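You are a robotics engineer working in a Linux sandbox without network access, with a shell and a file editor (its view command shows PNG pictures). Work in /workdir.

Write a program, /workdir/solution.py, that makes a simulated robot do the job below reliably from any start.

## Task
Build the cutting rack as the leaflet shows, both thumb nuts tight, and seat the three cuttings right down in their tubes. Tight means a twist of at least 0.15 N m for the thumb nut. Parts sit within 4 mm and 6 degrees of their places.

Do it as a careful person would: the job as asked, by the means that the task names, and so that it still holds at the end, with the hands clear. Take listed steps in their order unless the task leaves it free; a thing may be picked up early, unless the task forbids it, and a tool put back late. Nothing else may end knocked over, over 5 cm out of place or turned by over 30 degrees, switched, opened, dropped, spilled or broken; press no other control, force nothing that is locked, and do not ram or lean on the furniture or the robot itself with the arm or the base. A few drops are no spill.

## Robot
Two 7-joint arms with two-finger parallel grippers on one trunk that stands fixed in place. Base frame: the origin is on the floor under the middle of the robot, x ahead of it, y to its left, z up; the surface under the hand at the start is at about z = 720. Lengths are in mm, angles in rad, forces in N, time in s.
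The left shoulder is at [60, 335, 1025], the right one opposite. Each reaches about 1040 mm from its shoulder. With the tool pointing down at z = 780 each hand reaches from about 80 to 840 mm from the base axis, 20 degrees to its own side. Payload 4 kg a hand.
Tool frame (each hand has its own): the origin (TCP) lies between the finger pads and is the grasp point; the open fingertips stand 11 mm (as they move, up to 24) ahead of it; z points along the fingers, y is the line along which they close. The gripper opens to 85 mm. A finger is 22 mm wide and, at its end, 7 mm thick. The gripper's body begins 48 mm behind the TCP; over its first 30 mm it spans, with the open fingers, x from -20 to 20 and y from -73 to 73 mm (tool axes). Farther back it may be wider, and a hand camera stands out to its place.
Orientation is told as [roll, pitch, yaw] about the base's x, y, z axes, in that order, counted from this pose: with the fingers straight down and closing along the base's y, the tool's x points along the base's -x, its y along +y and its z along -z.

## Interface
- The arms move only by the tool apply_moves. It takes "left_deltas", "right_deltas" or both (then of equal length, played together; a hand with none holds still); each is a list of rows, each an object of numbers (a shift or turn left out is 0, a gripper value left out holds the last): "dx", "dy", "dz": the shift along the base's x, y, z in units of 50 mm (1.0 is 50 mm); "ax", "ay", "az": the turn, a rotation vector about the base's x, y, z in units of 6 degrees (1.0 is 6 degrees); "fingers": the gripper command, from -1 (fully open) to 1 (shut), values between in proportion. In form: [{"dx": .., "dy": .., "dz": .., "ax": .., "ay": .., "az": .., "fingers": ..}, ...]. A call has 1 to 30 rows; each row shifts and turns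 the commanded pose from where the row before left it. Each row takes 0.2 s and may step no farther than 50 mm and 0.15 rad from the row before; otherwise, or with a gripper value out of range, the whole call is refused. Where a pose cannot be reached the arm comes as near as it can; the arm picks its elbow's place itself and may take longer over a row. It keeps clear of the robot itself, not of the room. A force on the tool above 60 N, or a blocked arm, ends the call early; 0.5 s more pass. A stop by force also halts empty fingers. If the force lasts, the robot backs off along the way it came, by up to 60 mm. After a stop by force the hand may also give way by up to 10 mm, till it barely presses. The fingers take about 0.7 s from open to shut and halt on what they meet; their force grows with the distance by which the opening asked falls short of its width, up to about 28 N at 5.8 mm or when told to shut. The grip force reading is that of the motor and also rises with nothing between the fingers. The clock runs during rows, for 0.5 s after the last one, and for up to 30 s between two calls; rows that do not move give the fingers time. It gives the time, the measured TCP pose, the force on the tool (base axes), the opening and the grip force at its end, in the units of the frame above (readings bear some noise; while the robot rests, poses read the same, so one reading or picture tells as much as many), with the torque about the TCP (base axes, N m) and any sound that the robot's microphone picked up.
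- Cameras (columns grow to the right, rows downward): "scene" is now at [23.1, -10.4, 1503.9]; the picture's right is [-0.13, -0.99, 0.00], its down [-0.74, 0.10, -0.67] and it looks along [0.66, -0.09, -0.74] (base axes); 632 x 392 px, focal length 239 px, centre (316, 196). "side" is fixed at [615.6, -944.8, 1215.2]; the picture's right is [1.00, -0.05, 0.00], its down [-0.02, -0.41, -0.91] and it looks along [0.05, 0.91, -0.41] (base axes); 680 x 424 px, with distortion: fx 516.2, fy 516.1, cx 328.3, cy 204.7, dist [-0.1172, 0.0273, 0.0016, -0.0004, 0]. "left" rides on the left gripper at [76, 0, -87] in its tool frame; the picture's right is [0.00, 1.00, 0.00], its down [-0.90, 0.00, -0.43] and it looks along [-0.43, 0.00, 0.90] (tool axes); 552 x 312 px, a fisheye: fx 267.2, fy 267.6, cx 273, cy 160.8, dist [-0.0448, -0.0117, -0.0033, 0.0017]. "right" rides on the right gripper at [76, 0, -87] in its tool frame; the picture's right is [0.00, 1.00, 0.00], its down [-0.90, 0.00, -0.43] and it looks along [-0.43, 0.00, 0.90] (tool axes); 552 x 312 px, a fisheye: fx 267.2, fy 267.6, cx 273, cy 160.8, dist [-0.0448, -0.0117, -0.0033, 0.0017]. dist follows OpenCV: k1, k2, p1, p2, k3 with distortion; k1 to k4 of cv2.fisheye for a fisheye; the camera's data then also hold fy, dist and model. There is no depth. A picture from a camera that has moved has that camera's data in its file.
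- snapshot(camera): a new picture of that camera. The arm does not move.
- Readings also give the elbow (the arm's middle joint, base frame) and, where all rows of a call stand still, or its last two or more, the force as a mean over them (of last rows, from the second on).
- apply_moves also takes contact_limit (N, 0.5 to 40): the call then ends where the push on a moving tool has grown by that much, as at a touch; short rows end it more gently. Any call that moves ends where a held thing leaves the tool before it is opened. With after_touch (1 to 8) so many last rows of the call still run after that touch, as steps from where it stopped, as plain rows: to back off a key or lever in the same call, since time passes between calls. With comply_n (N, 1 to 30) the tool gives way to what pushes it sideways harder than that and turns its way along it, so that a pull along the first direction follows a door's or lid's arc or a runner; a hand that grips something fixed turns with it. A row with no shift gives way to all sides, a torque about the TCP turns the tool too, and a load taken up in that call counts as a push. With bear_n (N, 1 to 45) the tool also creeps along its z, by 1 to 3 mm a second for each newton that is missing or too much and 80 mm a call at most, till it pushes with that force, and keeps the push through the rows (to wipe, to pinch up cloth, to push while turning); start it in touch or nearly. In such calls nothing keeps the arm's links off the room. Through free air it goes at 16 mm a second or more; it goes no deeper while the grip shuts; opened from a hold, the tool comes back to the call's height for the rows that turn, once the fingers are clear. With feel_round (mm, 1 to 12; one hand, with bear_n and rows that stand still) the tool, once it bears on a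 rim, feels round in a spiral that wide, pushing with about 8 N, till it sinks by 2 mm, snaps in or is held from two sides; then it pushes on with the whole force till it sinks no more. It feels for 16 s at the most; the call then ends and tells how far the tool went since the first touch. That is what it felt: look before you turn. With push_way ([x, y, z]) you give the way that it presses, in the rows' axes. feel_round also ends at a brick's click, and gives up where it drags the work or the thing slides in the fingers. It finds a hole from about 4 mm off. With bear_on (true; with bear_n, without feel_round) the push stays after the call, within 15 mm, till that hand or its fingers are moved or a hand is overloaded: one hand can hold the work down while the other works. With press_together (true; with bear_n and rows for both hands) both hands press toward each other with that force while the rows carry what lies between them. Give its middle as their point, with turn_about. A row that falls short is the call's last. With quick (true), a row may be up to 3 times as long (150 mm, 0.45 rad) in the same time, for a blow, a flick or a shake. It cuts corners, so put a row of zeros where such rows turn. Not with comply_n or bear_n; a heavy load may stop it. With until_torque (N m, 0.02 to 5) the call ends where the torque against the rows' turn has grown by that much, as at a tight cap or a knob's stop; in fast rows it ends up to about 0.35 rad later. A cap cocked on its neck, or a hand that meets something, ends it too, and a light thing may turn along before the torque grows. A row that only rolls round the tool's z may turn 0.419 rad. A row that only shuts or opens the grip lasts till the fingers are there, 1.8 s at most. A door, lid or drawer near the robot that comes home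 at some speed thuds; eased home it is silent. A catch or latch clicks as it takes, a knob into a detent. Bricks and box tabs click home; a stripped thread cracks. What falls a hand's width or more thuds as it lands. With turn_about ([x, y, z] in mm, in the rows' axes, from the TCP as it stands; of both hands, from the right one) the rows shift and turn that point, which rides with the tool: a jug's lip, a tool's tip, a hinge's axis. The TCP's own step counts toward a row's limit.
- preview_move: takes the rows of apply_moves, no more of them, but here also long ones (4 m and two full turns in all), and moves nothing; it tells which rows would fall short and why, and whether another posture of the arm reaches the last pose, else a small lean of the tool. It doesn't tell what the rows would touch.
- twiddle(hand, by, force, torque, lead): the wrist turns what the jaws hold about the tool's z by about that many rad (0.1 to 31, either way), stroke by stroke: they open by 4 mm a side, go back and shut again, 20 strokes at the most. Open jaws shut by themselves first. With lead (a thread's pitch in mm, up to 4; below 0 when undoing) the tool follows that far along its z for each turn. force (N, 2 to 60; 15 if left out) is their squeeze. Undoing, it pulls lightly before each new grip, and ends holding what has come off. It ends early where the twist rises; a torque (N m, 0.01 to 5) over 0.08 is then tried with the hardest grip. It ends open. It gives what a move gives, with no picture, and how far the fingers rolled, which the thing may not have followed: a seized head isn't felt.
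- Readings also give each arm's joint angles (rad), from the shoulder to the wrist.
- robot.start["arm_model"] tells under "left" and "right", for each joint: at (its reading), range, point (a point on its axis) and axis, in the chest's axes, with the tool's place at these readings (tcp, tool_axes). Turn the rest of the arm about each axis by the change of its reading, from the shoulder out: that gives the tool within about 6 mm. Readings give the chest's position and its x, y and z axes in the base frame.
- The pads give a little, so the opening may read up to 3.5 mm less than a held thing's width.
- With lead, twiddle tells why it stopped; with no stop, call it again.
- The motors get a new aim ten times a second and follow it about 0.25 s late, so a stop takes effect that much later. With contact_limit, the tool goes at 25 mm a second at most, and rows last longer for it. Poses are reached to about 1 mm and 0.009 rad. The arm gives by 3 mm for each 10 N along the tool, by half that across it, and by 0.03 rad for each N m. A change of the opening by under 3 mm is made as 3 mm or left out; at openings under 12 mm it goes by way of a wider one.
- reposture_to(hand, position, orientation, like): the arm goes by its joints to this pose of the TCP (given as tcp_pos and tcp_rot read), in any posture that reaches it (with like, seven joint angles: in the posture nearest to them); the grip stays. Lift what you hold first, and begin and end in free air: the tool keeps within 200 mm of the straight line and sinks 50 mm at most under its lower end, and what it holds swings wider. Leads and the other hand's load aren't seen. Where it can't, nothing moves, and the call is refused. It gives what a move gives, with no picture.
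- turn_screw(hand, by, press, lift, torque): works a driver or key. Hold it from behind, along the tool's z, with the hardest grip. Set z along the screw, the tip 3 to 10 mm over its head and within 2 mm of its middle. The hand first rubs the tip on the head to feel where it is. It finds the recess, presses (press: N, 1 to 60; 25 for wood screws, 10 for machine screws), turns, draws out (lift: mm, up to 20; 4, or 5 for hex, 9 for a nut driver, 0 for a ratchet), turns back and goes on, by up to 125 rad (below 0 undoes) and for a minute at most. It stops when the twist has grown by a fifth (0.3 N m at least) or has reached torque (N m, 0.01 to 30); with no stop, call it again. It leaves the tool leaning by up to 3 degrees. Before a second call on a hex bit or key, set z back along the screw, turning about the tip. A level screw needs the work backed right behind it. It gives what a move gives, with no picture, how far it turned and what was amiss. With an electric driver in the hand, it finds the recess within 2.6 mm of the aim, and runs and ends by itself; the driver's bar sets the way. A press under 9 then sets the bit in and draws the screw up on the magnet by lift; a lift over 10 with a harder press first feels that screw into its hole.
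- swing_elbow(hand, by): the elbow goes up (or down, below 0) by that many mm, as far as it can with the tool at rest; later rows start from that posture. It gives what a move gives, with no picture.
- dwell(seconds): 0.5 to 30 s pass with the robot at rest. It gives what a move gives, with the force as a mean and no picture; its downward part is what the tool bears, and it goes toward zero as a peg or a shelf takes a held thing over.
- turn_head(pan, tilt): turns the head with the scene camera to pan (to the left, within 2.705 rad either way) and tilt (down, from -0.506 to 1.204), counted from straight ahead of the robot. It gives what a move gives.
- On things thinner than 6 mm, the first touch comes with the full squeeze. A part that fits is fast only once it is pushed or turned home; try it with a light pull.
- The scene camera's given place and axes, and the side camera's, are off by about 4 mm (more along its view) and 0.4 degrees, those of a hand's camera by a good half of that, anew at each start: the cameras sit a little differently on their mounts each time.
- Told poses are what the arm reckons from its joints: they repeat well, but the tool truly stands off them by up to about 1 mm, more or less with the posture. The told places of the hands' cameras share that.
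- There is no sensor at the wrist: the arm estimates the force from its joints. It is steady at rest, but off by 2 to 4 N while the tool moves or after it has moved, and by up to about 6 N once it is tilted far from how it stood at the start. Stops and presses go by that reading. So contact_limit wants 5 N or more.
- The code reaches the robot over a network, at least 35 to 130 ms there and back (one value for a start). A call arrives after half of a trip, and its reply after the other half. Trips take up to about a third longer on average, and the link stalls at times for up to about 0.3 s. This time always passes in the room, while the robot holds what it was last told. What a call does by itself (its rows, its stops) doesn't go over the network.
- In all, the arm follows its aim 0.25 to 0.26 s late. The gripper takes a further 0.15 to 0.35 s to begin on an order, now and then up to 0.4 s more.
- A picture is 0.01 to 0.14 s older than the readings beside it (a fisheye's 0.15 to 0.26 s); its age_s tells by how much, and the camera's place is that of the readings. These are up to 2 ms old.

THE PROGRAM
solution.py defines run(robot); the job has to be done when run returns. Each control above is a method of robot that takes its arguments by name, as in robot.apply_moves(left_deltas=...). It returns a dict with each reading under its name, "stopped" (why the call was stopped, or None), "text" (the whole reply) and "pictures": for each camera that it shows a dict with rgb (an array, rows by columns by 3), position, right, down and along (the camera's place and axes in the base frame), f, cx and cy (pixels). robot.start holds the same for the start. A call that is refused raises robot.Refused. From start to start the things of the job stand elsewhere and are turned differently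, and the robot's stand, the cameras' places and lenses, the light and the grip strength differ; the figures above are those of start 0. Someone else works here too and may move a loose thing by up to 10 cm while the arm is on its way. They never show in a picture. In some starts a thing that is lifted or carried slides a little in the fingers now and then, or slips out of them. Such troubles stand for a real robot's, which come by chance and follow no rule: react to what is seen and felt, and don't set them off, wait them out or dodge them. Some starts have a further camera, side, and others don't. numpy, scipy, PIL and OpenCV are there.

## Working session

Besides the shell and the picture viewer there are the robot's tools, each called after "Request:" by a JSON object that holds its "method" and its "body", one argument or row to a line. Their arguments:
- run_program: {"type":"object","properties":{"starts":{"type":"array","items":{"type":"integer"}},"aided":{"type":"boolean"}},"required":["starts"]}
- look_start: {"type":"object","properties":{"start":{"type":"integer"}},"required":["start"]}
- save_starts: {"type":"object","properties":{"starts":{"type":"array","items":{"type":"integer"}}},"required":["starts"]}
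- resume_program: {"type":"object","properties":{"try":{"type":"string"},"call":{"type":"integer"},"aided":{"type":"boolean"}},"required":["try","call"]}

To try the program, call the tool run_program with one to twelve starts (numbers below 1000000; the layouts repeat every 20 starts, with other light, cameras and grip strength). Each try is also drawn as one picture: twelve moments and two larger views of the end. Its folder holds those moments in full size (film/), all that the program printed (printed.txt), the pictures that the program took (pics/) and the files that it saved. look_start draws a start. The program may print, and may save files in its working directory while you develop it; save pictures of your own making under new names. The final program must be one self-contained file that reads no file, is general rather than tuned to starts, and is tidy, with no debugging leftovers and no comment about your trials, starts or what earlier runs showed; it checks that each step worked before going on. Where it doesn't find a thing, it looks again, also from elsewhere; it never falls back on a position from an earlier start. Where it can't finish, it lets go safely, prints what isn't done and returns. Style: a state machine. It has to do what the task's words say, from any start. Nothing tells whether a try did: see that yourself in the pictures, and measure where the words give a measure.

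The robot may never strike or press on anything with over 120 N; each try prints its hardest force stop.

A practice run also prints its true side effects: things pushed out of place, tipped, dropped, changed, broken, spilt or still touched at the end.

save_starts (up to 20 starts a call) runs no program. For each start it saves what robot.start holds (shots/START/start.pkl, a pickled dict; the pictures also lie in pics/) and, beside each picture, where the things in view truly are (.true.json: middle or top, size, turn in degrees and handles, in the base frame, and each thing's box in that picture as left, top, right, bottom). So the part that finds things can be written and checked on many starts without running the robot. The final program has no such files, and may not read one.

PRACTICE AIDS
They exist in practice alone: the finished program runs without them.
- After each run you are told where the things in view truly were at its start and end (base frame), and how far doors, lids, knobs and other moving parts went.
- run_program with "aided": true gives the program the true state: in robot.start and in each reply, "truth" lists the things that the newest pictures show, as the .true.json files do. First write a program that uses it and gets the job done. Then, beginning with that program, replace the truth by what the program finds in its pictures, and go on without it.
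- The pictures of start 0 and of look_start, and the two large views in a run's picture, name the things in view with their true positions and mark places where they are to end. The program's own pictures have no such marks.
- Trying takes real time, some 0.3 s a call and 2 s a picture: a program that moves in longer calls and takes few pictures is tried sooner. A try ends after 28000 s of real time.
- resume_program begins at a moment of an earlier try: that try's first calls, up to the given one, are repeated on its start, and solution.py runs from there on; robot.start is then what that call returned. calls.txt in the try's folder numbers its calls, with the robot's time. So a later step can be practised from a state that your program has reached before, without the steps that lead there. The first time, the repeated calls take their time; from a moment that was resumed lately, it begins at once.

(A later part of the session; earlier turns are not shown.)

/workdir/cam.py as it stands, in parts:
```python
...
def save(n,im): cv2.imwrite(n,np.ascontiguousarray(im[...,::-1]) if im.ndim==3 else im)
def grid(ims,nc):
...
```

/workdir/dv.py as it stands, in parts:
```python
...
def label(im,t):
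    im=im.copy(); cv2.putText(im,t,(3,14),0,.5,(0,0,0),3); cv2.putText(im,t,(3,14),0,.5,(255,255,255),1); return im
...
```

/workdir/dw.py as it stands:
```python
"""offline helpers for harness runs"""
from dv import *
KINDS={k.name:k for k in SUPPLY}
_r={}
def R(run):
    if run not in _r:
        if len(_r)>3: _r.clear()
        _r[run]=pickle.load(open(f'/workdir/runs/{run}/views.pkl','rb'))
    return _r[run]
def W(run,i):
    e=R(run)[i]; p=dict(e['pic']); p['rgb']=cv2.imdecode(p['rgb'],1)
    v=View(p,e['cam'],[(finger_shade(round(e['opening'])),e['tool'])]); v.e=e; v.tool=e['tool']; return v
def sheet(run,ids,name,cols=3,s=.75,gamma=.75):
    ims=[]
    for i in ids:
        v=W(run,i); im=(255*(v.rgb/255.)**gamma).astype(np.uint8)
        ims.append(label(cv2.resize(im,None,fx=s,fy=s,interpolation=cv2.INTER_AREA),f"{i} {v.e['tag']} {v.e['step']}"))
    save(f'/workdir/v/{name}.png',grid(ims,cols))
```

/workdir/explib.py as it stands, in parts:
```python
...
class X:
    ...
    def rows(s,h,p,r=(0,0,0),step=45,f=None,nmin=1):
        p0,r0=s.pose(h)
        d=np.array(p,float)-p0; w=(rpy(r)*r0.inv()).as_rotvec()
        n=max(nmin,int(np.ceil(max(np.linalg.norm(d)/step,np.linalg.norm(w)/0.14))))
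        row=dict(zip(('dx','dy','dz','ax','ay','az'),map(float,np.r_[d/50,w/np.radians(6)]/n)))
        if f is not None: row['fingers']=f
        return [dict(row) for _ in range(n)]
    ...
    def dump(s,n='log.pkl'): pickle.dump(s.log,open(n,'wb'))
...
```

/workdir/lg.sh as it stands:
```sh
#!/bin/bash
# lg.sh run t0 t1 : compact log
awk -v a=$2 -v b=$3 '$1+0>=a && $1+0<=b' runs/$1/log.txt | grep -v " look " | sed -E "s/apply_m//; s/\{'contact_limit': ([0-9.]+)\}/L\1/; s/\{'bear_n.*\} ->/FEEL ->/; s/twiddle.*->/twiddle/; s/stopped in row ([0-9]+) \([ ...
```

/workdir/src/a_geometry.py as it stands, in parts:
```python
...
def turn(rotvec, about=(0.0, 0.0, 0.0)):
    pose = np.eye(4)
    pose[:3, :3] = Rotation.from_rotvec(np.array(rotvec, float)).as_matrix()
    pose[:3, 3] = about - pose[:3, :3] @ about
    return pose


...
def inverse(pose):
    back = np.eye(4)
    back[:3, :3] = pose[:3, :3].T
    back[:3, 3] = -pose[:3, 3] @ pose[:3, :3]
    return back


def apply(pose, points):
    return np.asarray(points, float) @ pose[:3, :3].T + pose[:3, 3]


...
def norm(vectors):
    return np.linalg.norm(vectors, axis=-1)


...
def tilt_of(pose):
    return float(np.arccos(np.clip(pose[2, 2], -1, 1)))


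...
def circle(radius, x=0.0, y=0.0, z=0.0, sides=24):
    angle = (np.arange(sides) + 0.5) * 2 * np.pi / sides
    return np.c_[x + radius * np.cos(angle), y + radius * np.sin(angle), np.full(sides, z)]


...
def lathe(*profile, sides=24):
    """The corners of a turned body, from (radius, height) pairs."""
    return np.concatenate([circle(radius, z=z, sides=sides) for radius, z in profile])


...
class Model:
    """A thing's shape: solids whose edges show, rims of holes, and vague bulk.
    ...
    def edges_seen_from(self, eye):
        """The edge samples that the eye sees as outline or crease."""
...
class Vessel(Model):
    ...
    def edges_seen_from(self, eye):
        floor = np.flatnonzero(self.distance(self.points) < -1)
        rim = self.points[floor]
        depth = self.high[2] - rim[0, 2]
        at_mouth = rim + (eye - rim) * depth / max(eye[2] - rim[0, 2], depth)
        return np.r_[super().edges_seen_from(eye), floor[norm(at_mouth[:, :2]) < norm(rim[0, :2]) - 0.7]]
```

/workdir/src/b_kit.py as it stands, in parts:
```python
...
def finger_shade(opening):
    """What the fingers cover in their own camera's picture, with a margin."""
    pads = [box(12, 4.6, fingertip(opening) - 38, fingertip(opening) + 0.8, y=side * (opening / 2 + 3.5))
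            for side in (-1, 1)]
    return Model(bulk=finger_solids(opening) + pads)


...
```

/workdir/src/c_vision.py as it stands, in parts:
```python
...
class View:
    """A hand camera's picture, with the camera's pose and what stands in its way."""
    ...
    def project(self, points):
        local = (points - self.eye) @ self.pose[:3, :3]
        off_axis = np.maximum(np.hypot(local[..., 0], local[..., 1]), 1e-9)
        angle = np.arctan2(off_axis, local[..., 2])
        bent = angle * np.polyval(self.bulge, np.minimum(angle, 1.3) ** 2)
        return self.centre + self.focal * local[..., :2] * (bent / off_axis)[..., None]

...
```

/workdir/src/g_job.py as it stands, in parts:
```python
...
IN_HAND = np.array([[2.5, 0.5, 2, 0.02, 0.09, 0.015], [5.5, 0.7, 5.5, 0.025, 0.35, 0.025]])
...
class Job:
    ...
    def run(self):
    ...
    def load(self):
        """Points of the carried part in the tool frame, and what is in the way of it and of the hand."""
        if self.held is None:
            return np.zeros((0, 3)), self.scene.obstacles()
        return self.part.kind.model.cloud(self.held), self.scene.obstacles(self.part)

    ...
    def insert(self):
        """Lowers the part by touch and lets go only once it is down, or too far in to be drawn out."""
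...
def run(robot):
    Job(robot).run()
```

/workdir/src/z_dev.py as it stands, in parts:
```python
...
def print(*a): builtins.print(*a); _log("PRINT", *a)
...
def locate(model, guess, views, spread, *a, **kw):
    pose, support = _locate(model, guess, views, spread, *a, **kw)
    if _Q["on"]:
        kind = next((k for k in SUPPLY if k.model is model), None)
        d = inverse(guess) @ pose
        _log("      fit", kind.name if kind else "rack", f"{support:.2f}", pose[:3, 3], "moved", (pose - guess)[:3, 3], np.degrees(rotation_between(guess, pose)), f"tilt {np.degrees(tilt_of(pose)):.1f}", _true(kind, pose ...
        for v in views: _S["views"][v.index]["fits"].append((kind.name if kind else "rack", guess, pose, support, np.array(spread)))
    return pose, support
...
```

View /workdir/v/yl.png

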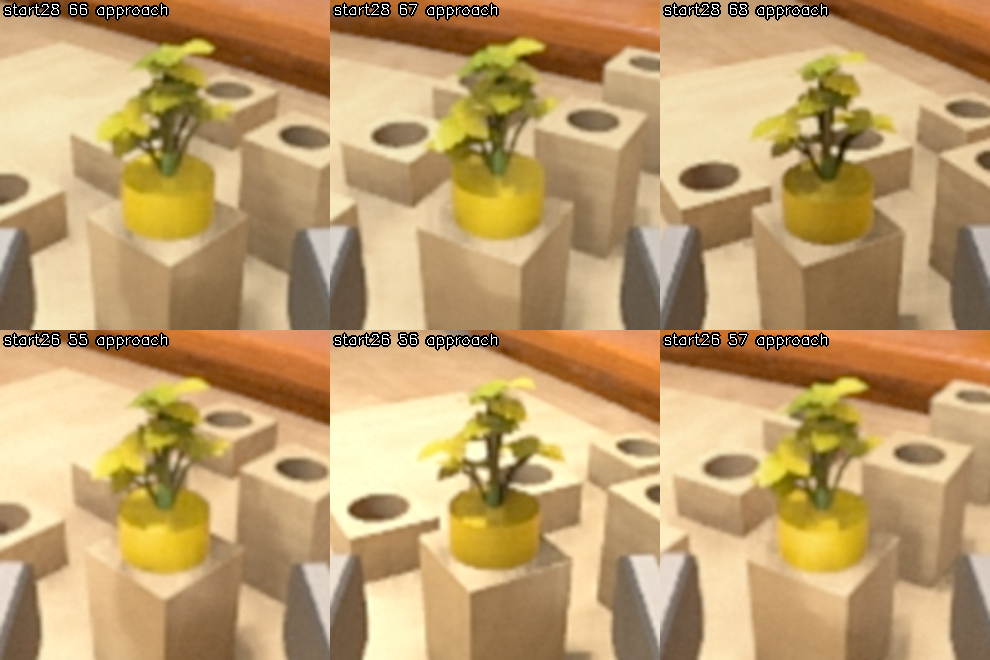

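```bash
cd /workdir && grep -A0 -E "plan " runs/040_start28/log.txt | tail -6 | cut -c1-220; cat /tmp/tp2.py; W=200 ./lg.sh 040_start26 1560 1720 | grep -v "^ *[0-9.]* fit rack" | head -90 | cut -c1-210
```

```text
--
2179.0       plan left 1.45 [ 601.6 -281.3  794.4] [ 70. -71.  -5.] [ 701.7 -120.7  853.3] [100.  -0.  -5.] w 25 goal [ 718.9 -120.7  839.4] ruled out [0, 0]
--
2196.1       plan left 1.58 [ 603.7 -279.7  794.5] [ 50. -87.  -7.] [ 701.7 -120.7  853.3] [100.  -0.  -5.] w 25 goal [ 718.9 -120.7  839.4] ruled out [0, 1]
--
2233.7       plan right 1.66 [ 598.1 -286.7  793.6] [ 86. -50.  -2.] [ 702.2 -125.2  852.5] [97. 26. -0.] w 25 goal [ 718.9 -120.7  839.4] ruled out [0, 2]
import sys,time; sys.path.insert(0,'/workdir')
from nutset import *
class Rb:
    start=pickle.load(open('/workdir/shots/0/start.pkl','rb'))
hands=[Hand(Rb,'right'),Hand(Rb,'left')]
def show(p): return None if p is None else f"{p.hand.name} cost {p.cost:.2f} w{p.grasp.width} pick {p.pick[:3,3].round()} f{(p.pick[:3,2]*100).round()} place {p.place[:3,3].round()} f{(p.place[:3,2]*100).round()}"
def plan(s,kind,pose,seat):
    obs=s.obstacles(); t=time.time(); spot=s.free_spots(None)
    p=plan_transfer(hands,kind,kind.holds,pose,seat,obs); print('   direct',show(p),f'{time.time()-t:.1f}s')
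    p=plan_laying(hands,kind,pose,spot,seat,obs); print('   laying',np.array(spot)[:,:2].ravel(),show(p),f'{time.time()-t:.1f}s')
    n=plan_nudge(hands,kind,pose,spot[0],obs); print('   nudge',n and (n[0].name,n[1][:3,3].round(),n[1][:3,2].round(2),n[2].round()),f'{time.time()-t:.1f}s')
if __name__=='__main__':
  for run,ids,k,seat in (('025_start11',(11,12,13),'upright',(0,90,0)),('025_start6',(11,12,13),'upright',(0,90,0)),('025_start5',(11,12,13),'upright',(0,90,0)),('025_start3',(21,22,23),'rail',(0,0,58))):
    vs=[W(run,i) for i in ids]; e=vs[0].e; s=scene_of(e); kind=KINDS[k]; t=time.time()
    pose=s.find_fallen(kind,vs,np.array([720,50,740.]),np.inf,[],.15)
    print(run,f'{time.time()-t:.0f}s',cmp(e,kind,pose)); plan(s,kind,pose,s.base@shift(*seat))
  e=R('025_start7')[46]; s=scene_of(e)
  for rest in NUT.rests+NUT.props:
    print('nut',np.degrees(tilt_of(rest))); plan(s,NUT,shift(680,100,732)@turn(1.0*Z)@rest,s.base@shift(0,90,74))
  e=R('025_start2')[34]; s=scene_of(e); [setattr(p,'pose',None) for p in s.parts if p.kind is TUBE]
  for T in (shift(650,-120,732)@turn(.3*Z),shift(665.5,-120,732)@turn(np.pi/2*Z),shift(800,-280,732)@turn(2*Z)):
    print('tube',T[:3,3]); plan(s,TUBE,T@turn(np.pi*Z)@TUBE.rests[0] if T[0,3]==650 else T@TUBE.rests[0],s.base@shift(0,46,-5))
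  for a in (0,1.5,3):
    print('cutting',a); plan(s,CUTTINGS['pink'],shift(610,-120,732)@turn(a*Z)@CUTTINGS['pink'].rests[0],s.base@shift(0,46,87))
1560.4 l 5 -> [629.5 -236.4 842.7] f[93 -36 -10] y2.78 j[0.9 1.3 -0.2 1.4 -0.6 -1.2 0.4] e[313 18 1151] w25.1 F [-1.4, -4.8, -0.5] 
1561.9 l 5 -> [681.6 -154. 906.2] f[99 -10 -8] y3.04 j[0.9 1.2 -0.2 1.4 -0.9 -1.2 0.5] e[316 42 1194] w25.1 F [-1.1, -4.1, -0.7] 
1563.3 l 4 -> [702.9 -120.6 921.3] f[100 -1 -5] y-3.14 j[0.8 1.2 -0.2 1.4 -1. -1.3 0.6] e[321 46 1194] w25.1 F [-1.1, -3.9, -2.1] 
1563.3 fit yellow cutting 0.48 [723.6 -120.2 913.4] moved [3.4 0.6 6. ] [1.1 -2.5 0.3] tilt 2.8 TRUE [723.0, -120.0, 912.0] err [0.5 -0.2 2.9] yaw -56.0 tilt 8
1563.3 fit yellow cutting 0.61 [717.1 -120.5 916.6] moved [-3.1 0.2 9.1] [2.1 2.5 -0. ] tilt 3.0 TRUE [723.0, -120.0, 912.0] err [-5.8 -0.6 6.1] yaw -56.0 tilt 8
1565.1 l 4 -> [704.3 -121.7 911.9] f[100 0 -1] y-3.11 j[0.9 1.2 -0.1 1.4 -0.9 -1.3 0.5] e[323 38 1175] w25.1 F [-1.0, -2.3, -0.6] 
1565.1 fit yellow cutting 0.65 [718.4 -121.6 908.4] moved [-0.3 0.1 0.6] [0. -1.1 0. ] tilt 1.1 TRUE [726.0, -121.0, 903.0] err [-7.7 -0.6 6.9] yaw -55.0 tilt 5
1565.1 fit yellow cutting 0.59 [713.5 -121.6 913.4] moved [-5.3 0. 5.6] [0.2 -3.9 0.1] tilt 3.9 TRUE [726.0, -121.0, 903.0] err [-12.6 -0.7 11.9] yaw -55.0 tilt 5
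1566.6 l 3 -> [704.6 -121.6 900.4] f[100 0 -2] y-3.11 j[0.8 1.2 -0.2 1.4 -0.9 -1.3 0.5] e[328 40 1169] w25.1 F [-0.8, -4.1, -0.9] 
1566.6 INSERT yellow cutting
1571.0 l 22 L9.0 -> [704.6 -122. 859.2] f[100 0 -1] y-3.10 j[0.9 1.3 -0.2 1.3 -0.9 -1.3 0.5] e[332 28 1132] w24.8 F [-0.6, -3.1, -0.7] STOP19: the force on the tool changed by as much as was asked; th
1588.4 l 2 FEEL -> [703.1 -120.3 858.7] f[100 0 -1] y-3.10 j[0.9 1.3 -0.1 1.3 -0.9 -1.3 0.4] e[328 24 1134] w24.8 F [0.9, -3.2, 5.4] WENT: [-1.9, 0.9, -0.2]
1590.2 l 8 L9.0 -> [705.2 -121.4 856.3] f[100 0 0] y-3.09 j[0.9 1.3 -0.1 1.3 -0.9 -1.3 0.4] e[328 22 1127] w24.4 F [-2.2, -3.5, -2.3] STOP6: the force on the tool changed by as much as was asked; the 
1590.2 fit yellow cutting 0.70 [720.2 -121.2 853.4] moved [0.9 0.1 0.5] [-0.7 -1.9 0.1] tilt 3.7 TRUE [727.0, -121.0, 850.0] err [-6.9 -0.1 4.9] yaw -55.0 tilt 3
1590.2 fit yellow cutting 0.71 [720.4 -121.3 853.4] moved [1.1 0. 0.5] [-1.4 -2.1 0.1] tilt 4.2 TRUE [727.0, -121.0, 850.0] err [-6.7 -0.2 4.8] yaw -55.0 tilt 3
1591.5 l 1 -> [705.7 -121.4 857.1] f[100 0 0] y-3.09 j[0.9 1.3 -0.1 1.3 -0.9 -1.3 0.4] e[328 22 1127] w33.7 F [-2.3, -2.8, -2.9] 
1593.0 l 5 -> [660.4 -120.9 857.4] f[100 0 0] y-3.09 j[0.9 1.3 -0.1 1.4 -1. -1.4 0.4] e[310 11 1139] w33.7 F [-0.1, -3.8, -1.7] 
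1593.0 VERIFY yellow cutting
1593.0 fit yellow cutting 0.59 [718.3 -120.9 838.7] moved [-0.2 -0. -0.5] [-0.1 -0.5 0. ] tilt 0.5 TRUE [724.0, -120.0, 850.0] err [-5.7 -0.9 -9.8] yaw -55.0 tilt 2
1593.0 fit yellow cutting 0.72 [721.9 -121. 849.3] moved [3.4 -0.1 10.1] [-0.2 -1.8 -0.2] tilt 1.8 TRUE [724.0, -120.0, 850.0] err [-2.1 -1. 0.8] yaw -55.0 tilt 2
1593.0 fit yellow cutting 0.72 [720.8 -121. 850.2] moved [0.6 0.1 -3.3] [0.5 0.6 -0.1] tilt 3.0 TRUE [724.0, -120.0, 850.0] err [-3.3 -1. 1.7] yaw -55.0 tilt 2
1593.0 fit yellow cutting 0.73 [721.9 -121. 849.5] moved [1.7 0.1 -4. ] [0.8 1.1 -1.5] tilt 2.3 TRUE [724.0, -120.0, 850.0] err [-2.2 -1. 1. ] yaw -55.0 tilt 2
1593.0 PRINT yellow cutting: the part does not sit in its place
1593.0 PLAN_MOVE yellow cutting
1595.1 l 5 -> [670.7 -33.1 907. ] f[100 0 -1] y-3.11 j[0.8 1.1 -0.1 1.7 -0.9 -1.4 0.3] e[326 61 1209] w33.7 F [0.6, -4.0, -1.7] 
1596.6 l 5 -> [683.1 75.8 937.4] f[100 0 -4] y-3.12 j[0.7 1. -0. 2. -0.7 -1.4 0.1] e[340 121 1259] w33.7 F [0.1, -4.6, -2.8] 
1598.2 l 5 -> [695.4 185.3 981.5] f[100 0 -6] y-3.13 j[0.4 0.8 0. 2.2 -0.4 -1.4 0. ] e[340 201 1311] w33.7 F [-1.8, -3.6, -2.9] 
1599.5 l 4 -> [701. 229.3 999.1] f[100 0 -7] y3.14 j[0.4 0.8 0.1 2.2 -0.3 -1.3 -0. ] e[335 235 1329] w33.7 F [-0.2, -3.5, -2.9] 
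1607.6 l repostu 0 {'position': [450.0, 390.0, 1000.0], 'orientation': [0.0, 0.0, 2.6]} -> [449.9 389.7 1000.1] f[0 0 -100] y2.60 j[-0.9 0.4 -1. 1.7 0.4 1.2 0.3] e[160 458 1413] w33.7 F [0.2, -3.0, -2
1615.6 r repostu 0 {'position': [700.0, -230.0, 1000.0], 'orientation': [1.7763568394002505e-15, 1.5, -3.1415926535897913]} -> [700.4 -229.7 1000.2] f[100 0 -7] y3.14 j[0.4 0.8 0.2 2.2 -0.3 -1.3 -0.1]
1615.6 plan right 0.83 [703.5 -125.4 863.3] [97. 26. -1.] [703.2 -125.7 853.2] [97. 26. -5.] w 25 goal [719.9 -121.3 839.3] ruled out [1, 2]
1615.6 APPROACH yellow cutting
1616.8 r 1 -> [700.4 -229.7 1000.1] f[100 0 -7] y3.14 j[0.4 0.8 0.2 2.2 -0.3 -1.3 -0.1] e[325 -211 1329] w33.7 F [-3.5, 5.1, -0.5] 
1618.5 r 5 -> [676.6 -177. 921.4] f[99 16 -5] y-2.97 j[0.5 1. 0.2 2.2 -0.2 -1.6 -0.1] e[383 -178 1247] w33.7 F [-4.6, 5.8, -0.6] 
1620.1 r 5 -> [659.4 -137.7 863.3] f[96 26 -1] y-2.84 j[0.5 1.2 0.2 2.2 -0.2 -1.8 -0.2] e[413 -151 1167] w33.7 F [-4.4, 5.4, -0.3] 
1620.1 fit yellow cutting 0.74 [722. -121.6 850.1] moved [1.2 -0.5 -0.1] [0.3 0.4 0.4] tilt 2.5 TRUE [724.0, -120.0, 850.0] err [-2. -1.6 1.6] yaw -55.0 tilt 2
1620.1 fit yellow cutting 0.76 [722.3 -121.5 850. ] moved [1.4 -0.5 -0.2] [0.2 0.2 2.7] tilt 2.7 TRUE [724.0, -120.0, 850.0] err [-1.8 -1.5 1.5] yaw -55.0 tilt 2
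1620.1 PICK yellow cutting
1621.2 r 2 -> [670.8 -135.5 863.4] f[96 27 0] y-2.84 j[0.5 1.2 0.2 2.1 -0.1 -1.7 -0.2] e[414 -154 1170] w33.7 F [-4.1, 5.1, -0.5] 
1624.3 r 13 L7.0 -> [705. -125.3 863.5] f[96 27 -1] y-2.84 j[0.5 1.2 0.2 2. -0.1 -1.6 -0.1] e[413 -158 1177] w33.7 F [-3.8, 5.9, -1.1] 
1625.5 r 1 -> [705.2 -125.5 863.5] f[96 27 -1] y-2.84 j[0.5 1.2 0.2 2. -0.1 -1.6 -0.1] e[413 -158 1177] w25.1 F [-4.0, 5.5, -0.8] 
1625.5 INSERT yellow cutting
1627.1 r 7 L9.0 -> [704.1 -125.8 864.3] f[96 27 -4] y-2.87 j[0.5 1.2 0.2 2. -0.1 -1.6 -0.2] e[411 -163 1186] w25.1 F [-1.9, 6.5, 1.4] STOP5: the force on the tool changed by as much as was asked; the 
1644.3 r 2 FEEL -> [702.1 -124.9 863.8] f[97 24 -3] y-2.90 j[0.5 1.2 0.1 2. -0.2 -1.6 -0.1] e[409 -159 1185] w24.8 F [-0.6, 4.0, 7.2] WENT: [-1.7, 0.9, -0.5]
1645.8 r 6 L9.0 -> [700.9 -125.2 859.3] f[96 27 -5] y-2.86 j[0.5 1.2 0.2 2.1 -0.1 -1.6 -0.2] e[412 -165 1187] w23.1 F [-3.5, 5.4, 0.5] STOP5: the force on the tool changed by as much as was asked; the
1645.8 fit yellow cutting 0.68 [715.9 -121.1 844.8] moved [-1.6 -0.7 -0.6] [-1.4 4.2 0. ] tilt 4.5 TRUE [727.0, -117.0, 850.0] err [-11. -4.1 -3.7] yaw -48.0 tilt 4
1645.8 fit yellow cutting 0.80 [724.8 -118.1 850.3] moved [7.3 2.3 4.9] [-0.8 3.6 -0. ] tilt 3.8 TRUE [727.0, -117.0, 850.0] err [-2.1 -1.1 1.8] yaw -48.0 tilt 4
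1647.1 r 1 -> [699. -125.3 858.1] f[96 28 -6] y-2.85 j[0.4 1.2 0.2 2.1 -0.1 -1.6 -0.2] e[411 -167 1189] w32.3 F [-2.5, 5.8, -0.4] 
1648.7 r 5 -> [656.7 -138.1 861.4] f[96 28 -6] y-2.85 j[0.5 1.2 0.2 2.2 -0.1 -1.7 -0.2] e[412 -165 1186] w32.3 F [-2.6, 4.9, 0.2] 
1648.7 VERIFY yellow cutting
1648.7 fit yellow cutting 0.56 [719.1 -120.5 839.7] moved [0.7 -0.1 -0.3] [-0.4 -1.2 -0. ] tilt 1.2 TRUE [724.0, -118.0, 850.0] err [-4.9 -2.5 -8.8] yaw -47.0 tilt 1
1648.7 fit yellow cutting 0.75 [721.3 -119.7 850.5] moved [3. 0.7 10.5] [-0.3 -0.6 -0.8] tilt 0.6 TRUE [724.0, -118.0, 850.0] err [-2.7 -1.7 2. ] yaw -47.0 tilt 1
1648.7 fit yellow cutting 0.72 [722.9 -119.1 849. ] moved [-1.9 -1. -1.3] [0.3 -2.2 0.2] tilt 1.6 TRUE [724.0, -118.0, 850.0] err [-1. -1.1 0.5] yaw -47.0 tilt 1
1648.7 fit yellow cutting 0.75 [721.7 -119.5 850.3] moved [-3.1 -1.4 -0. ] [0.9 -4. 1.2] tilt 0.3 TRUE [724.0, -118.0, 850.0] err [-2.3 -1.5 1.8] yaw -47.0 tilt 1
1648.7 PRINT yellow cutting: the part does not sit in its place
1648.7 PLAN_MOVE yellow cutting
1648.7 plan right 0.82 [706.7 -123.8 862.5] [96. 28. -3.] [703.2 -125.7 852.3] [97. 26. -0.] w 25 goal [719.9 -121.3 839.3] ruled out [1, 2]
1648.7 APPROACH yellow cutting
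1650.7 r 4 -> [662.7 -136.3 863.6] f[96 28 -3] y-2.87 j[0.5 1.2 0.1 2.2 -0.1 -1.7 -0.2] e[415 -164 1178] w32.3 F [-4.2, 5.1, -2.1] 
1650.7 fit yellow cutting 0.74 [721.8 -119.5 849.8] moved [-1.1 -0.4 0.8] [0.4 -1.4 0.4] tilt 0.2 TRUE [724.0, -118.0, 850.0] err [-2.1 -1.5 1.3] yaw -47.0 tilt 1
1650.7 fit yellow cutting 0.74 [721.7 -119.5 849.9] moved [-1.3 -0.4 0.8] [0.4 -1.2 3.3] tilt 0.3 TRUE [724.0, -118.0, 850.0] err [-2.3 -1.5 1.4] yaw -47.0 tilt 1
1650.7 PICK yellow cutting
1651.8 r 2 -> [672.1 -134.4 864. ] f[96 28 -2] y-2.85 j[0.4 1.2 0.2 2.1 -0.1 -1.7 -0.2] e[415 -165 1179] w32.3 F [-3.9, 5.2, -0.3] 
1655.0 r 13 L7.0 -> [706.1 -124.4 863.4] f[96 29 -3] y-2.85 j[0.4 1.2 0.2 2. -0.1 -1.6 -0.2] e[414 -168 1185] w32.3 F [-4.5, 6.0, -1.4] 
1656.3 r 1 -> [705.9 -124. 863.3] f[96 28 -3] y-2.85 j[0.4 1.2 0.2 2. -0.1 -1.6 -0.2] e[414 -168 1185] w24.4 F [-5.0, 5.7, -1.6] 
1656.3 INSERT yellow cutting
1658.1 r 8 L9.0 -> [704.1 -127. 862.2] f[96 28 1] y-2.85 j[0.4 1.2 0.2 2. -0.1 -1.7 -0.2] e[421 -168 1169] w24.4 F [-4.2, 6.2, 0.9] STOP6: the force on the tool changed by as much as was asked; the co
1675.5 r 2 FEEL -> [704.2 -123.9 860.6] f[96 26 1] y-2.88 j[0.4 1.2 0.1 2. -0.1 -1.7 -0.1] e[420 -166 1168] w24.4 F [-3.3, 4.2, 6.9] WENT: [0.2, 2.5, -1.3]
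1677.0 r 5 L9.0 -> [703.8 -124.8 858.8] f[95 30 2] y-2.84 j[0.4 1.2 0.1 2. -0.1 -1.7 -0.1] e[424 -172 1163] w24.4 F [-4.6, 5.6, 0.6] STOP5: the force on the tool changed by as much as was asked; the c
1677.0 fit yellow cutting 0.73 [723.3 -118.7 853.2] moved [2.8 0.9 7. ] [-0.6 1.6 0.2] tilt 0.6 TRUE [728.0, -116.0, 850.0] err [-4.7 -2.7 4.7] yaw -42.0 tilt 4
1677.0 fit yellow cutting 0.79 [726.1 -117.7 850. ] moved [5.6 1.8 3.9] [-1.7 4.7 0.3] tilt 3.8 TRUE [728.0, -116.0, 850.0] err [-1.8 -1.7 1.5] yaw -42.0 tilt 4
1678.5 r 1 -> [704.7 -125. 859. ] f[95 30 2] y-2.84 j[0.4 1.2 0.1 2. -0.1 -1.7 -0.1] e[425 -172 1163] w33.3 F [-4.5, 6.0, -0.3] 
1679.9 r 4 -> [661.3 -137.8 857.5] f[95 30 2] y-2.84 j[0.4 1.3 0.1 2.1 -0.1 -1.8 -0.2] e[427 -170 1154] w33.3 F [-4.2, 6.2, -1.0] 
1679.9 VERIFY yellow cutting
1679.9 fit yellow cutting 0.38 [718.8 -123.5 839.2] moved [0.6 -2. -1.1] [-0.1 -0.2 -0.1] tilt 0.2 TRUE [731.0, -115.0, 850.0] err [-12.2 -8.5 -9.3] yaw -43.0 tilt 25
1679.9 fit yellow cutting 0.60 [724.4 -118.2 855.4] moved [6.2 3.4 15.2] [-7. 10.6 -0.5] tilt 12.6 TRUE [731.0, -115.0, 850.0] err [-6.3 -3. 6.9] yaw -43.0 tilt 25
1679.9 fit yellow cutting 0.41 [724.8 -117.4 857.4] moved [1.5 1.3 4.2] [-1. 2.6 -0. ] tilt 3.4 TRUE [731.0, -115.0, 850.0] err [-6.1 -2.4 8.9] yaw -43.0 tilt 25
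1679.9 fit yellow cutting 0.60 [725.4 -117.9 855. ] moved [2. 0.8 1.8] [-7.8 9.6 -1.7] tilt 12.9 TRUE [731.0, -115.0, 850.0] err [-5.4 -2.7 6.4] yaw -43.0 tilt 25
1679.9 PRINT yellow cutting: the part does not sit in its place
1679.9 PLAN_MOVE yellow cutting
1679.9 plan right 0.85 [716.1 -128.1 872.3] [67. 69. -27.] [703.2 -125.7 853.2] [97. 26. -5.] w 25 goal [719.9 -121.3 839.3] ruled out [1, 2]
1679.9 APPROACH yellow cutting
1681.6 r 1 -> [661.4 -137.7 857.4] f[95 30 2] y-2.84 j[0.4 1.3 0.1 2.1 -0.1 -1.8 -0.2] e[427 -170 1154] w53.1 F [-4.2, 6.2, -0.9] 
1683.3 r 5 -> [671.6 -147.8 868.9] f[87 47 -15] y-2.64 j[0.3 1.1 0.3 2.2 0.3 -1.6 -0.2] e[414 -211 1218] w53.1 F [-3.8, 5.2, -0.4] 
1684.8 r 5 -> [685.5 -159.9 884.6] f[67 69 -27] y-2.36 j[0.2 1. 0.5 2. 0.9 -1.4 -0.5] e[407 -265 1254] w53.1 F [-3.5, 3.4, -0.7] 
1685.8 r 2 -> [685.5 -159.9 884.7] f[67 69 -27] y-2.37 j[0.2 1. 0.5 2. 0.9 -1.4 -0.5] e[407 -265 1254] w53.1 F [-3.5, 3.2, -0.9] 
1685.8 fit yellow cutting 0.57 [727.8 -119. 855.1] moved [2.4 -1.1 0.1] [-0.1 4.6 -1.2] tilt 16.9 TRUE [731.0, -115.0, 850.0] err [-2.9 -3.8 6.5] yaw -43.0 tilt 25
1685.8 fit yellow cutting 0.59 [727.5 -119.1 855.2] moved [2.2 -1.2 0.2] [-0.4 5. -6.5] tilt 17.5 TRUE [731.0, -115.0, 850.0] err [-3. -3.9 6.6] yaw -43.0 tilt 25
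1685.8 PICK yellow cutting
1686.8 r 2 -> [695.3 -152.5 881.2] f[68 68 -27] y-2.39 j[0.2 1. 0.4 1.9 0.9 -1.4 -0.5] e[407 -258 1252] w53.1 F [-3.3, 2.9, -2.1] 
```

```bash
cd /workdir && cat > /tmp/yl.py <<'E'
import sys; sys.path.insert(0,'/workdir')
from dw import *
def crop(run,i,pt,half=55,n=330):
    v=W(run,i); u,w=np.ravel(v.project(np.array([pt],float)))[:2].astype(int)
    im=(255*(v.rgb/255.)**.7).astype(np.uint8)
    im=cv2.copyMakeBorder(im,200,200,200,200,cv2.BORDER_CONSTANT)
    c=im[w+200-half:w+200+half,u+200-half:u+200+half]
    return label(cv2.resize(c,(n,n),interpolation=cv2.INTER_CUBIC),f"{run[4:]} {i} {v.e['tag']}")
if __name__=='__main__':
    ims=[crop('040_start26',i,p,70) for i,p in ((59,(720,-121,910)),(60,(720,-121,900)),(61,(720,-121,845)),(62,(720,-121,845)),(65,(720,-121,845)),(68,(720,-121,845)))]
    save('/workdir/v/yl.png',grid(ims,3))
    for i in (58,59,60,61,62,65,68,83,85):
        print(i,[(t['name'][:6],t['centre'],t['tilt'],t['yaw']) for t in R('040_start26')[i]['truth'] if 'peper' in t['name'] or ('rooting' in t['name'] and t['centre'][1]<-100)])
E
python3 /tmp/yl.py
```

```text
58 [('rootin', [719.0, -120.0, 793.0], 0, -58.0), ('pepero', [615.0, -295.0, 780.0], 0, -90.0)]
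59 [('rootin', [719.0, -120.0, 793.0], 0, -58.0), ('pepero', [723.0, -120.0, 912.0], 8, -56.0)]
60 [('rootin', [719.0, -120.0, 793.0], 0, -58.0), ('pepero', [726.0, -121.0, 903.0], 5, -55.0)]
61 [('rootin', [719.0, -121.0, 793.0], 2, -57.0), ('pepero', [727.0, -121.0, 850.0], 3, -55.0)]
62 [('rootin', [718.0, -121.0, 793.0], 0, -56.0), ('pepero', [724.0, -120.0, 850.0], 2, -55.0)]
65 [('rootin', [717.0, -121.0, 793.0], 0, -51.0), ('pepero', [724.0, -118.0, 850.0], 1, -47.0)]
68 [('rootin', [717.0, -121.0, 793.0], 0, -48.0), ('pepero', [731.0, -115.0, 850.0], 25, -43.0)]
83 [('rootin', [717.0, -121.0, 793.0], 0, -38.0), ('pepero', [729.0, -112.0, 850.0], 25, -25.0)]
85 [('rootin', [719.0, -120.0, 793.0], 1, -34.0), ('pepero', [720.0, -118.0, 840.0], 1, -22.0)]
```

View /workdir/v/yl.png

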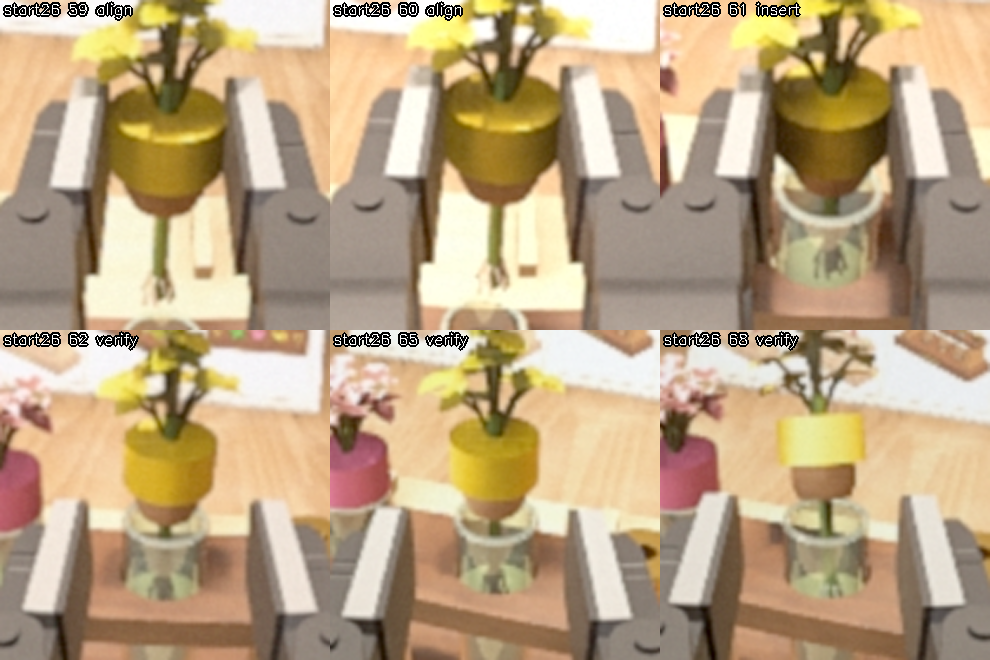

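```bash
cd /workdir && cat > /tmp/cs.py <<'E'
import sys,glob,os; sys.path.insert(0,'/workdir')
from dw import *
OFF={'green':(-1,1,0),'pink':(0,1,-4),'yellow':(2,-.5,1)}; NM={'green':'ivy','pink':'nerve','yellow':'peper'}
out=[]
for r in sorted(glob.glob('/workdir/runs/0[34]*')):
    if not os.path.exists(r+'/views.pkl'): continue
    run=os.path.basename(r)
    for i,e in enumerate(R(run)):
        if e['step'] and 'cutting' in e['step'] and e['tag'] in ('align','approach','verify','insert') and e['truth']:
            c=e['step'].split()[0]; ts=[t for t in e['truth'] if NM[c] in t['name']]
            fits=[f for f in e['fits'] if 'cutting' in f[0]]
            if not ts or not fits or ts[0]['tilt']>12: continue
            t=ts[0]; o=np.array(t['centre'],float)-apply(turn(np.radians(t['yaw']+90)*Z),OFF[c])
            out.append(dict(run=run,i=i,e=e,colour=c,true=o,tilt=t['tilt'],guess=fits[0][1],fits=fits))
pickle.dump(out,open('/tmp/cs.pkl','wb')); print(len(out),Counter(o['e']['tag'] for o in out))
for tag in ('approach','align','insert','verify'):
    E=np.array([max([(f[3]+(0.08 if k%2==0 else 0),k,f[2]) for k,f in enumerate(o['fits'])],key=lambda x:x[0])[2][:3,3]-o['true'] for o in out if o['e']['tag']==tag])
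    print(tag,len(E),E.mean(0),E.std(0),np.abs(E).max(0))
E
python3 /tmp/cs.py; sed -n '/^def locate/,/^def /p' src/c_vision.py
```

```text
259 Counter({'approach': 99, 'align': 65, 'insert': 48, 'verify': 47})
approach 99 [-0.17 -0.07  0.02] [0.59 0.6  0.55] [1.88 1.71 1.68]
align 65 [ 0.16 -0.35  0.28] [1.34 0.7  1.78] [5.72 2.37 6.37]
insert 48 [ 0.02 -0.34 -0.21] [1.43 0.92 1.91] [4.87 2.77 8.23]
verify 47 [ 0.38 -0.14  0.08] [0.76 0.76 0.59] [2.09 2.15 1.34]
def locate(model, guess, views, spread, blockers=(), gains=(1, 1), axes=np.eye(4), pivot=None):
    """Moves a model from a guessed pose until its edges lie on those in the views.

    spread holds the standard deviations of the guess: shifts along the given
    axes, then turns about them through the pivot. Returns the pose and its
    support, the share of the model's visible edges that were found there.
    """
    pivot = apply(guess, model.centre) if pivot is None else pivot
    basis, spread = axes[:3, :3], np.array(spread, float)

    def changed(change):
        return shift(*basis @ change[:3]) @ turn(basis @ change[3:], pivot) @ guess

    sights = [Edges(model, guess, view, blockers) for view in views]
    length = sum(edges.weights.sum() for edges in sights)
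    if length < 15:
        return guess, 0.0
    trials = NOISE * spread * 1.3
    for narrowing in (0.3, 0.1, 0):
        score = sum(edges.confirmed(trials, basis, pivot, gains) for edges in sights) / length
        best = trials[np.argsort(0.008 * ((trials / spread) ** 2).sum(1) - score)[:20]]
        trials = np.repeat(best, 30, 0) + NOISE[:600] * spread * narrowing
    change, prior = best[0], np.diag(1 / spread ** 2)
    for blur in (1.6, 1.0, 0.7):
        sights = [Edges(model, changed(change), view, blockers) for view in views]
        rows = np.concatenate([np.einsum("ni,nij->nj", edges.across, edges.motion(basis, pivot + basis @ change[:3]))
                               for edges in sights])
        offsets, strengths = map(np.concatenate, zip(*(edges.steps_near(np.ceil(2.5 * blur), gains) for edges in sights)))
        weights = np.concatenate([edges.weights for edges in sights])
        step = np.zeros(6)
        for _ in range(8):
            match = strengths * np.exp(-0.5 * ((offsets - (rows @ step)[:, None]) / blur) ** 2)
            total = match.sum(1)
            aim = (match * offsets).sum(1) / np.maximum(total, 1e-9)
            trust = weights / 6 * total / (total + 0.3) / blur ** 2
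            step = np.linalg.solve(rows.T @ (rows * trust[:, None]) + prior, rows.T @ (trust * aim) - prior @ change)
        change = change + step
    found = (strengths * np.exp(-0.5 * (offsets - (rows @ step)[:, None]) ** 2)).max(1)
    return changed(change), float(weights @ found / max(weights.sum(), 40))


def true_mount(picture, told_mount, opening):
```

```bash
cd /workdir && cat > /tmp/cs2.py <<'E'
import sys; sys.path.insert(0,'/workdir')
from dw import *
S_=pickle.load(open('/tmp/cs.pkl','rb'))
def V(o):
    e=o['e']; p=dict(e['pic']); p['rgb']=cv2.imdecode(p['rgb'],1)
    v=View(p,e['cam'],[(finger_shade(round(e['opening'])),e['tool'])]); v.tool=e['tool']; return v
def mk(rt,rb,L,rs=1.9,S=44):
    return Model([lathe((12.65, 0), (12.65, 13)), lathe((rt, 0), (rb, -L), sides=16), lathe((rs, -L), (rs, -S), sides=12)],bulk=[lathe((3, 13.5), (17, 27), (17, 40), (8, 47), sides=8)])
if __name__=='__main__':
  A=[(o,V(o)) for o in S_ if o['e']['tag']=='align']
  for par in eval(sys.argv[1]):
    m=mk(*par); E=[];sup=[]
    for o,v in A:
        fits=[locate(m,o['guess'],[v],sp,(),(0.6,1),axes=v.tool,pivot=apply(v.tool,15*Z)) for sp in IN_HAND]
        p,s=max([(fits[0][0],fits[0][1]+.08),fits[1]],key=lambda f:f[1]); E.append(p[:3,3]-o['true']); sup.append(max(f[1] for f in fits))
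    E=np.array(E); print(par,'sup %.3f'%np.mean(sup),'mean',E.mean(0).round(2),'sd',E.std(0).round(2),'max',np.abs(E).max(0).round(1),flush=True)
E
python3 /tmp/cs2.py "[(10,5.6,19),(9,7.5,10),(9.5,8,10),(8.5,7.5,10),(8,8,10),(9,7,10),(9,8,10),(9,7.5,11),(9,7.5,10,1.6,44),(9,7.5,10,1.9,38),(9,7.5,10,1.9,33)]"
```

```text
(10, 5.6, 19) sup 0.624 mean [ 0.16 -0.35  0.28] sd [1.34 0.7  1.78] max [5.7 2.4 6.4]
(9, 7.5, 10) sup 0.738 mean [ 0.19 -0.32 -0.3 ] sd [1.09 0.6  1.39] max [5.8 1.8 5.1]
(9.5, 8, 10) sup 0.753 mean [ 0.39 -0.32 -0.22] sd [1.01 0.66 1.32] max [5.3 1.7 4.9]
(8.5, 7.5, 10) sup 0.737 mean [ 0.19 -0.32 -0.3 ] sd [1.09 0.6  1.39] max [5.8 1.8 5.1]
(8, 8, 10) sup 0.751 mean [ 0.39 -0.31 -0.22] sd [1.   0.67 1.32] max [5.4 1.8 5. ]
(9, 7, 10) sup 0.709 mean [-0.13 -0.32 -0.36] sd [1.12 0.54 1.45] max [5.6 1.9 4.9]
(9, 8, 10) sup 0.753 mean [ 0.39 -0.32 -0.22] sd [0.99 0.66 1.32] max [5.3 1.8 4.9]
(9, 7.5, 11) sup 0.739 mean [ 0.41 -0.32 -0.09] sd [1.22 0.67 1.49] max [5.9 1.7 5.8]
(9, 7.5, 10, 1.6, 44) sup 0.721 mean [ 0.04 -0.3  -0.17] sd [1.1  0.56 1.35] max [5.9 1.6 5.2]
(9, 7.5, 10, 1.9, 38) sup 0.742 mean [ 0.21 -0.31 -0.4 ] sd [0.88 0.58 1.22] max [3.5 1.6 5.2]
(9, 7.5, 10, 1.9, 33) sup 0.752 mean [ 0.15 -0.35 -0.42] sd [0.91 0.63 1.25] max [3.3 2.4 5. ]
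```

```bash
cd /workdir && python3 /tmp/cs2.py "[(9,8,10,1.9,36),(9,8.5,10,1.9,36),(9,8,9,1.9,36),(9,8,10,2.2,36),(9,8,10,1.6,36),(9,8,10,1.9,30),(9,8,10,1.9,40)]"; cat > /tmp/cs3.py <<'E'
import sys; sys.path.insert(0,'/tmp')
from cs2 import *
m=mk(9,8,10,1.9,36); rows=[]
for o in S_:
    if o['e']['tag']!='align': continue
    v=V(o); fits=[locate(m,o['guess'],[v],sp,(),(0.6,1),axes=v.tool,pivot=apply(v.tool,15*Z)) for sp in IN_HAND]
    p,s=max([(fits[0][0],fits[0][1]+.08),fits[1]],key=lambda f:f[1])
    rows.append((norm(p[:3,3]-o['true']),o,v,p,fits))
rows.sort(key=lambda r:-r[0]); ims=[]
for d,o,v,p,fits in rows[:5]+rows[30:33]:
    print(o['run'],o['i'],o['colour'],'tilt',o['tilt'],'guess err',(o['guess'][:3,3]-o['true']).round(1),[(round(f[1],2),(f[0][:3,3]-o['true']).round(1),round(np.degrees(tilt_of(f[0])))) for f in fits])
    u,w=v.project(p[None,:3,3])[0].astype(int); h=65; s=3
    im=(255*(v.rgb/255.)**.7).astype(np.uint8); im=cv2.copyMakeBorder(im,200,200,200,200,cv2.BORDER_CONSTANT)[w+200-h:w+200+h,u+200-45:u+200+45]
    im=cv2.resize(im,None,fx=s,fy=s,interpolation=cv2.INTER_CUBIC)
    idx=m.edges_seen_from(apply(inverse(p),v.eye))
    for q in v.project(apply(p,m.points[idx])): cv2.circle(im,(int((q[0]+.5-u+45)*s),int((q[1]+.5-w+h)*s)),1,(0,0,255),-1)
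    ims.append(label(im,f"{o['run'][4:]} {o['i']} {d:.1f}"))
save('/workdir/v/yl.png',grid(ims,4))
E
python3 /tmp/cs3.py
```

```text
(9, 8, 10, 1.9, 36) sup 0.761 mean [ 0.37 -0.3  -0.19] sd [1.03 0.64 1.34] max [5.4 1.4 5.1]
(9, 8.5, 10, 1.9, 36) sup 0.749 mean [ 0.48 -0.28  0.  ] sd [1.17 0.7  1.48] max [5.5 1.6 5.5]
(9, 8, 9, 1.9, 36) sup 0.745 mean [ 0.02 -0.3  -0.47] sd [0.95 0.53 1.27] max [2.9 1.3 5.1]
(9, 8, 10, 2.2, 36) sup 0.752 mean [ 0.5 -0.3 -0.3] sd [1.01 0.68 1.34] max [5.4 1.7 5.1]
(9, 8, 10, 1.6, 36) sup 0.735 mean [ 0.27 -0.28 -0.12] sd [1.03 0.61 1.29] max [5.6 1.4 5.2]
(9, 8, 10, 1.9, 30) sup 0.751 mean [ 0.39 -0.34 -0.28] sd [1.06 0.7  1.37] max [5.5 2.4 5.1]
(9, 8, 10, 1.9, 40) sup 0.747 mean [ 0.29 -0.32 -0.12] sd [1.14 0.67 1.37] max [5.7 1.7 5.3]
040_start26 60 yellow tilt 5 guess err [-5.4  0.1  5.8] [(0.74, array([-5.4,  0.1,  5.1]), 2), (0.8, array([-0.8, -0. ,  0.3]), 5)]
040_start24 51 yellow tilt 7 guess err [ 2.6 -0.3 -4.2] [(0.5, array([ 2.7, -0.4, -5. ]), 3), (0.53, array([ 0.1, -0.7, -1.9]), 3)]
040_start24 50 yellow tilt 9 guess err [ 1.5 -1.2 -3.7] [(0.45, array([ 2.9, -0.9, -3.7]), 2), (0.48, array([ 4. , -0.8, -5.2]), 3)]
035_start22 83 yellow tilt 8 guess err [-0.2 -1.  -4.3] [(0.52, array([ 1.9, -1.1, -3.3]), 5), (0.54, array([ 1.9, -1. , -3.1]), 6)]
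035_start22 84 yellow tilt 7 guess err [ 2.3 -0.2 -3.4] [(0.56, array([ 1.5, -0.2, -2.5]), 2), (0.6, array([-0.7, -0.2,  0.1]), 3)]
030_start29 54 pink tilt 2 guess err [-0.4  0.5 -3.9] [(0.78, array([ 0.5,  0.5, -0.9]), 2), (0.8, array([ 0.1,  0.4, -0.5]), 2)]
035_start32 41 green tilt 3 guess err [-0.8 -0.9  0.2] [(0.73, array([-0.1, -0.8,  0.8]), 2), (0.75, array([-2.6,  0.5,  3.9]), 2)]
040_start25 49 pink tilt 0 guess err [ 0.7 -0.5  0.2] [(0.77, array([-0.2, -0.7,  0.8]), 0), (0.78, array([-1.8, -1.1,  2.4]), 1)]
```

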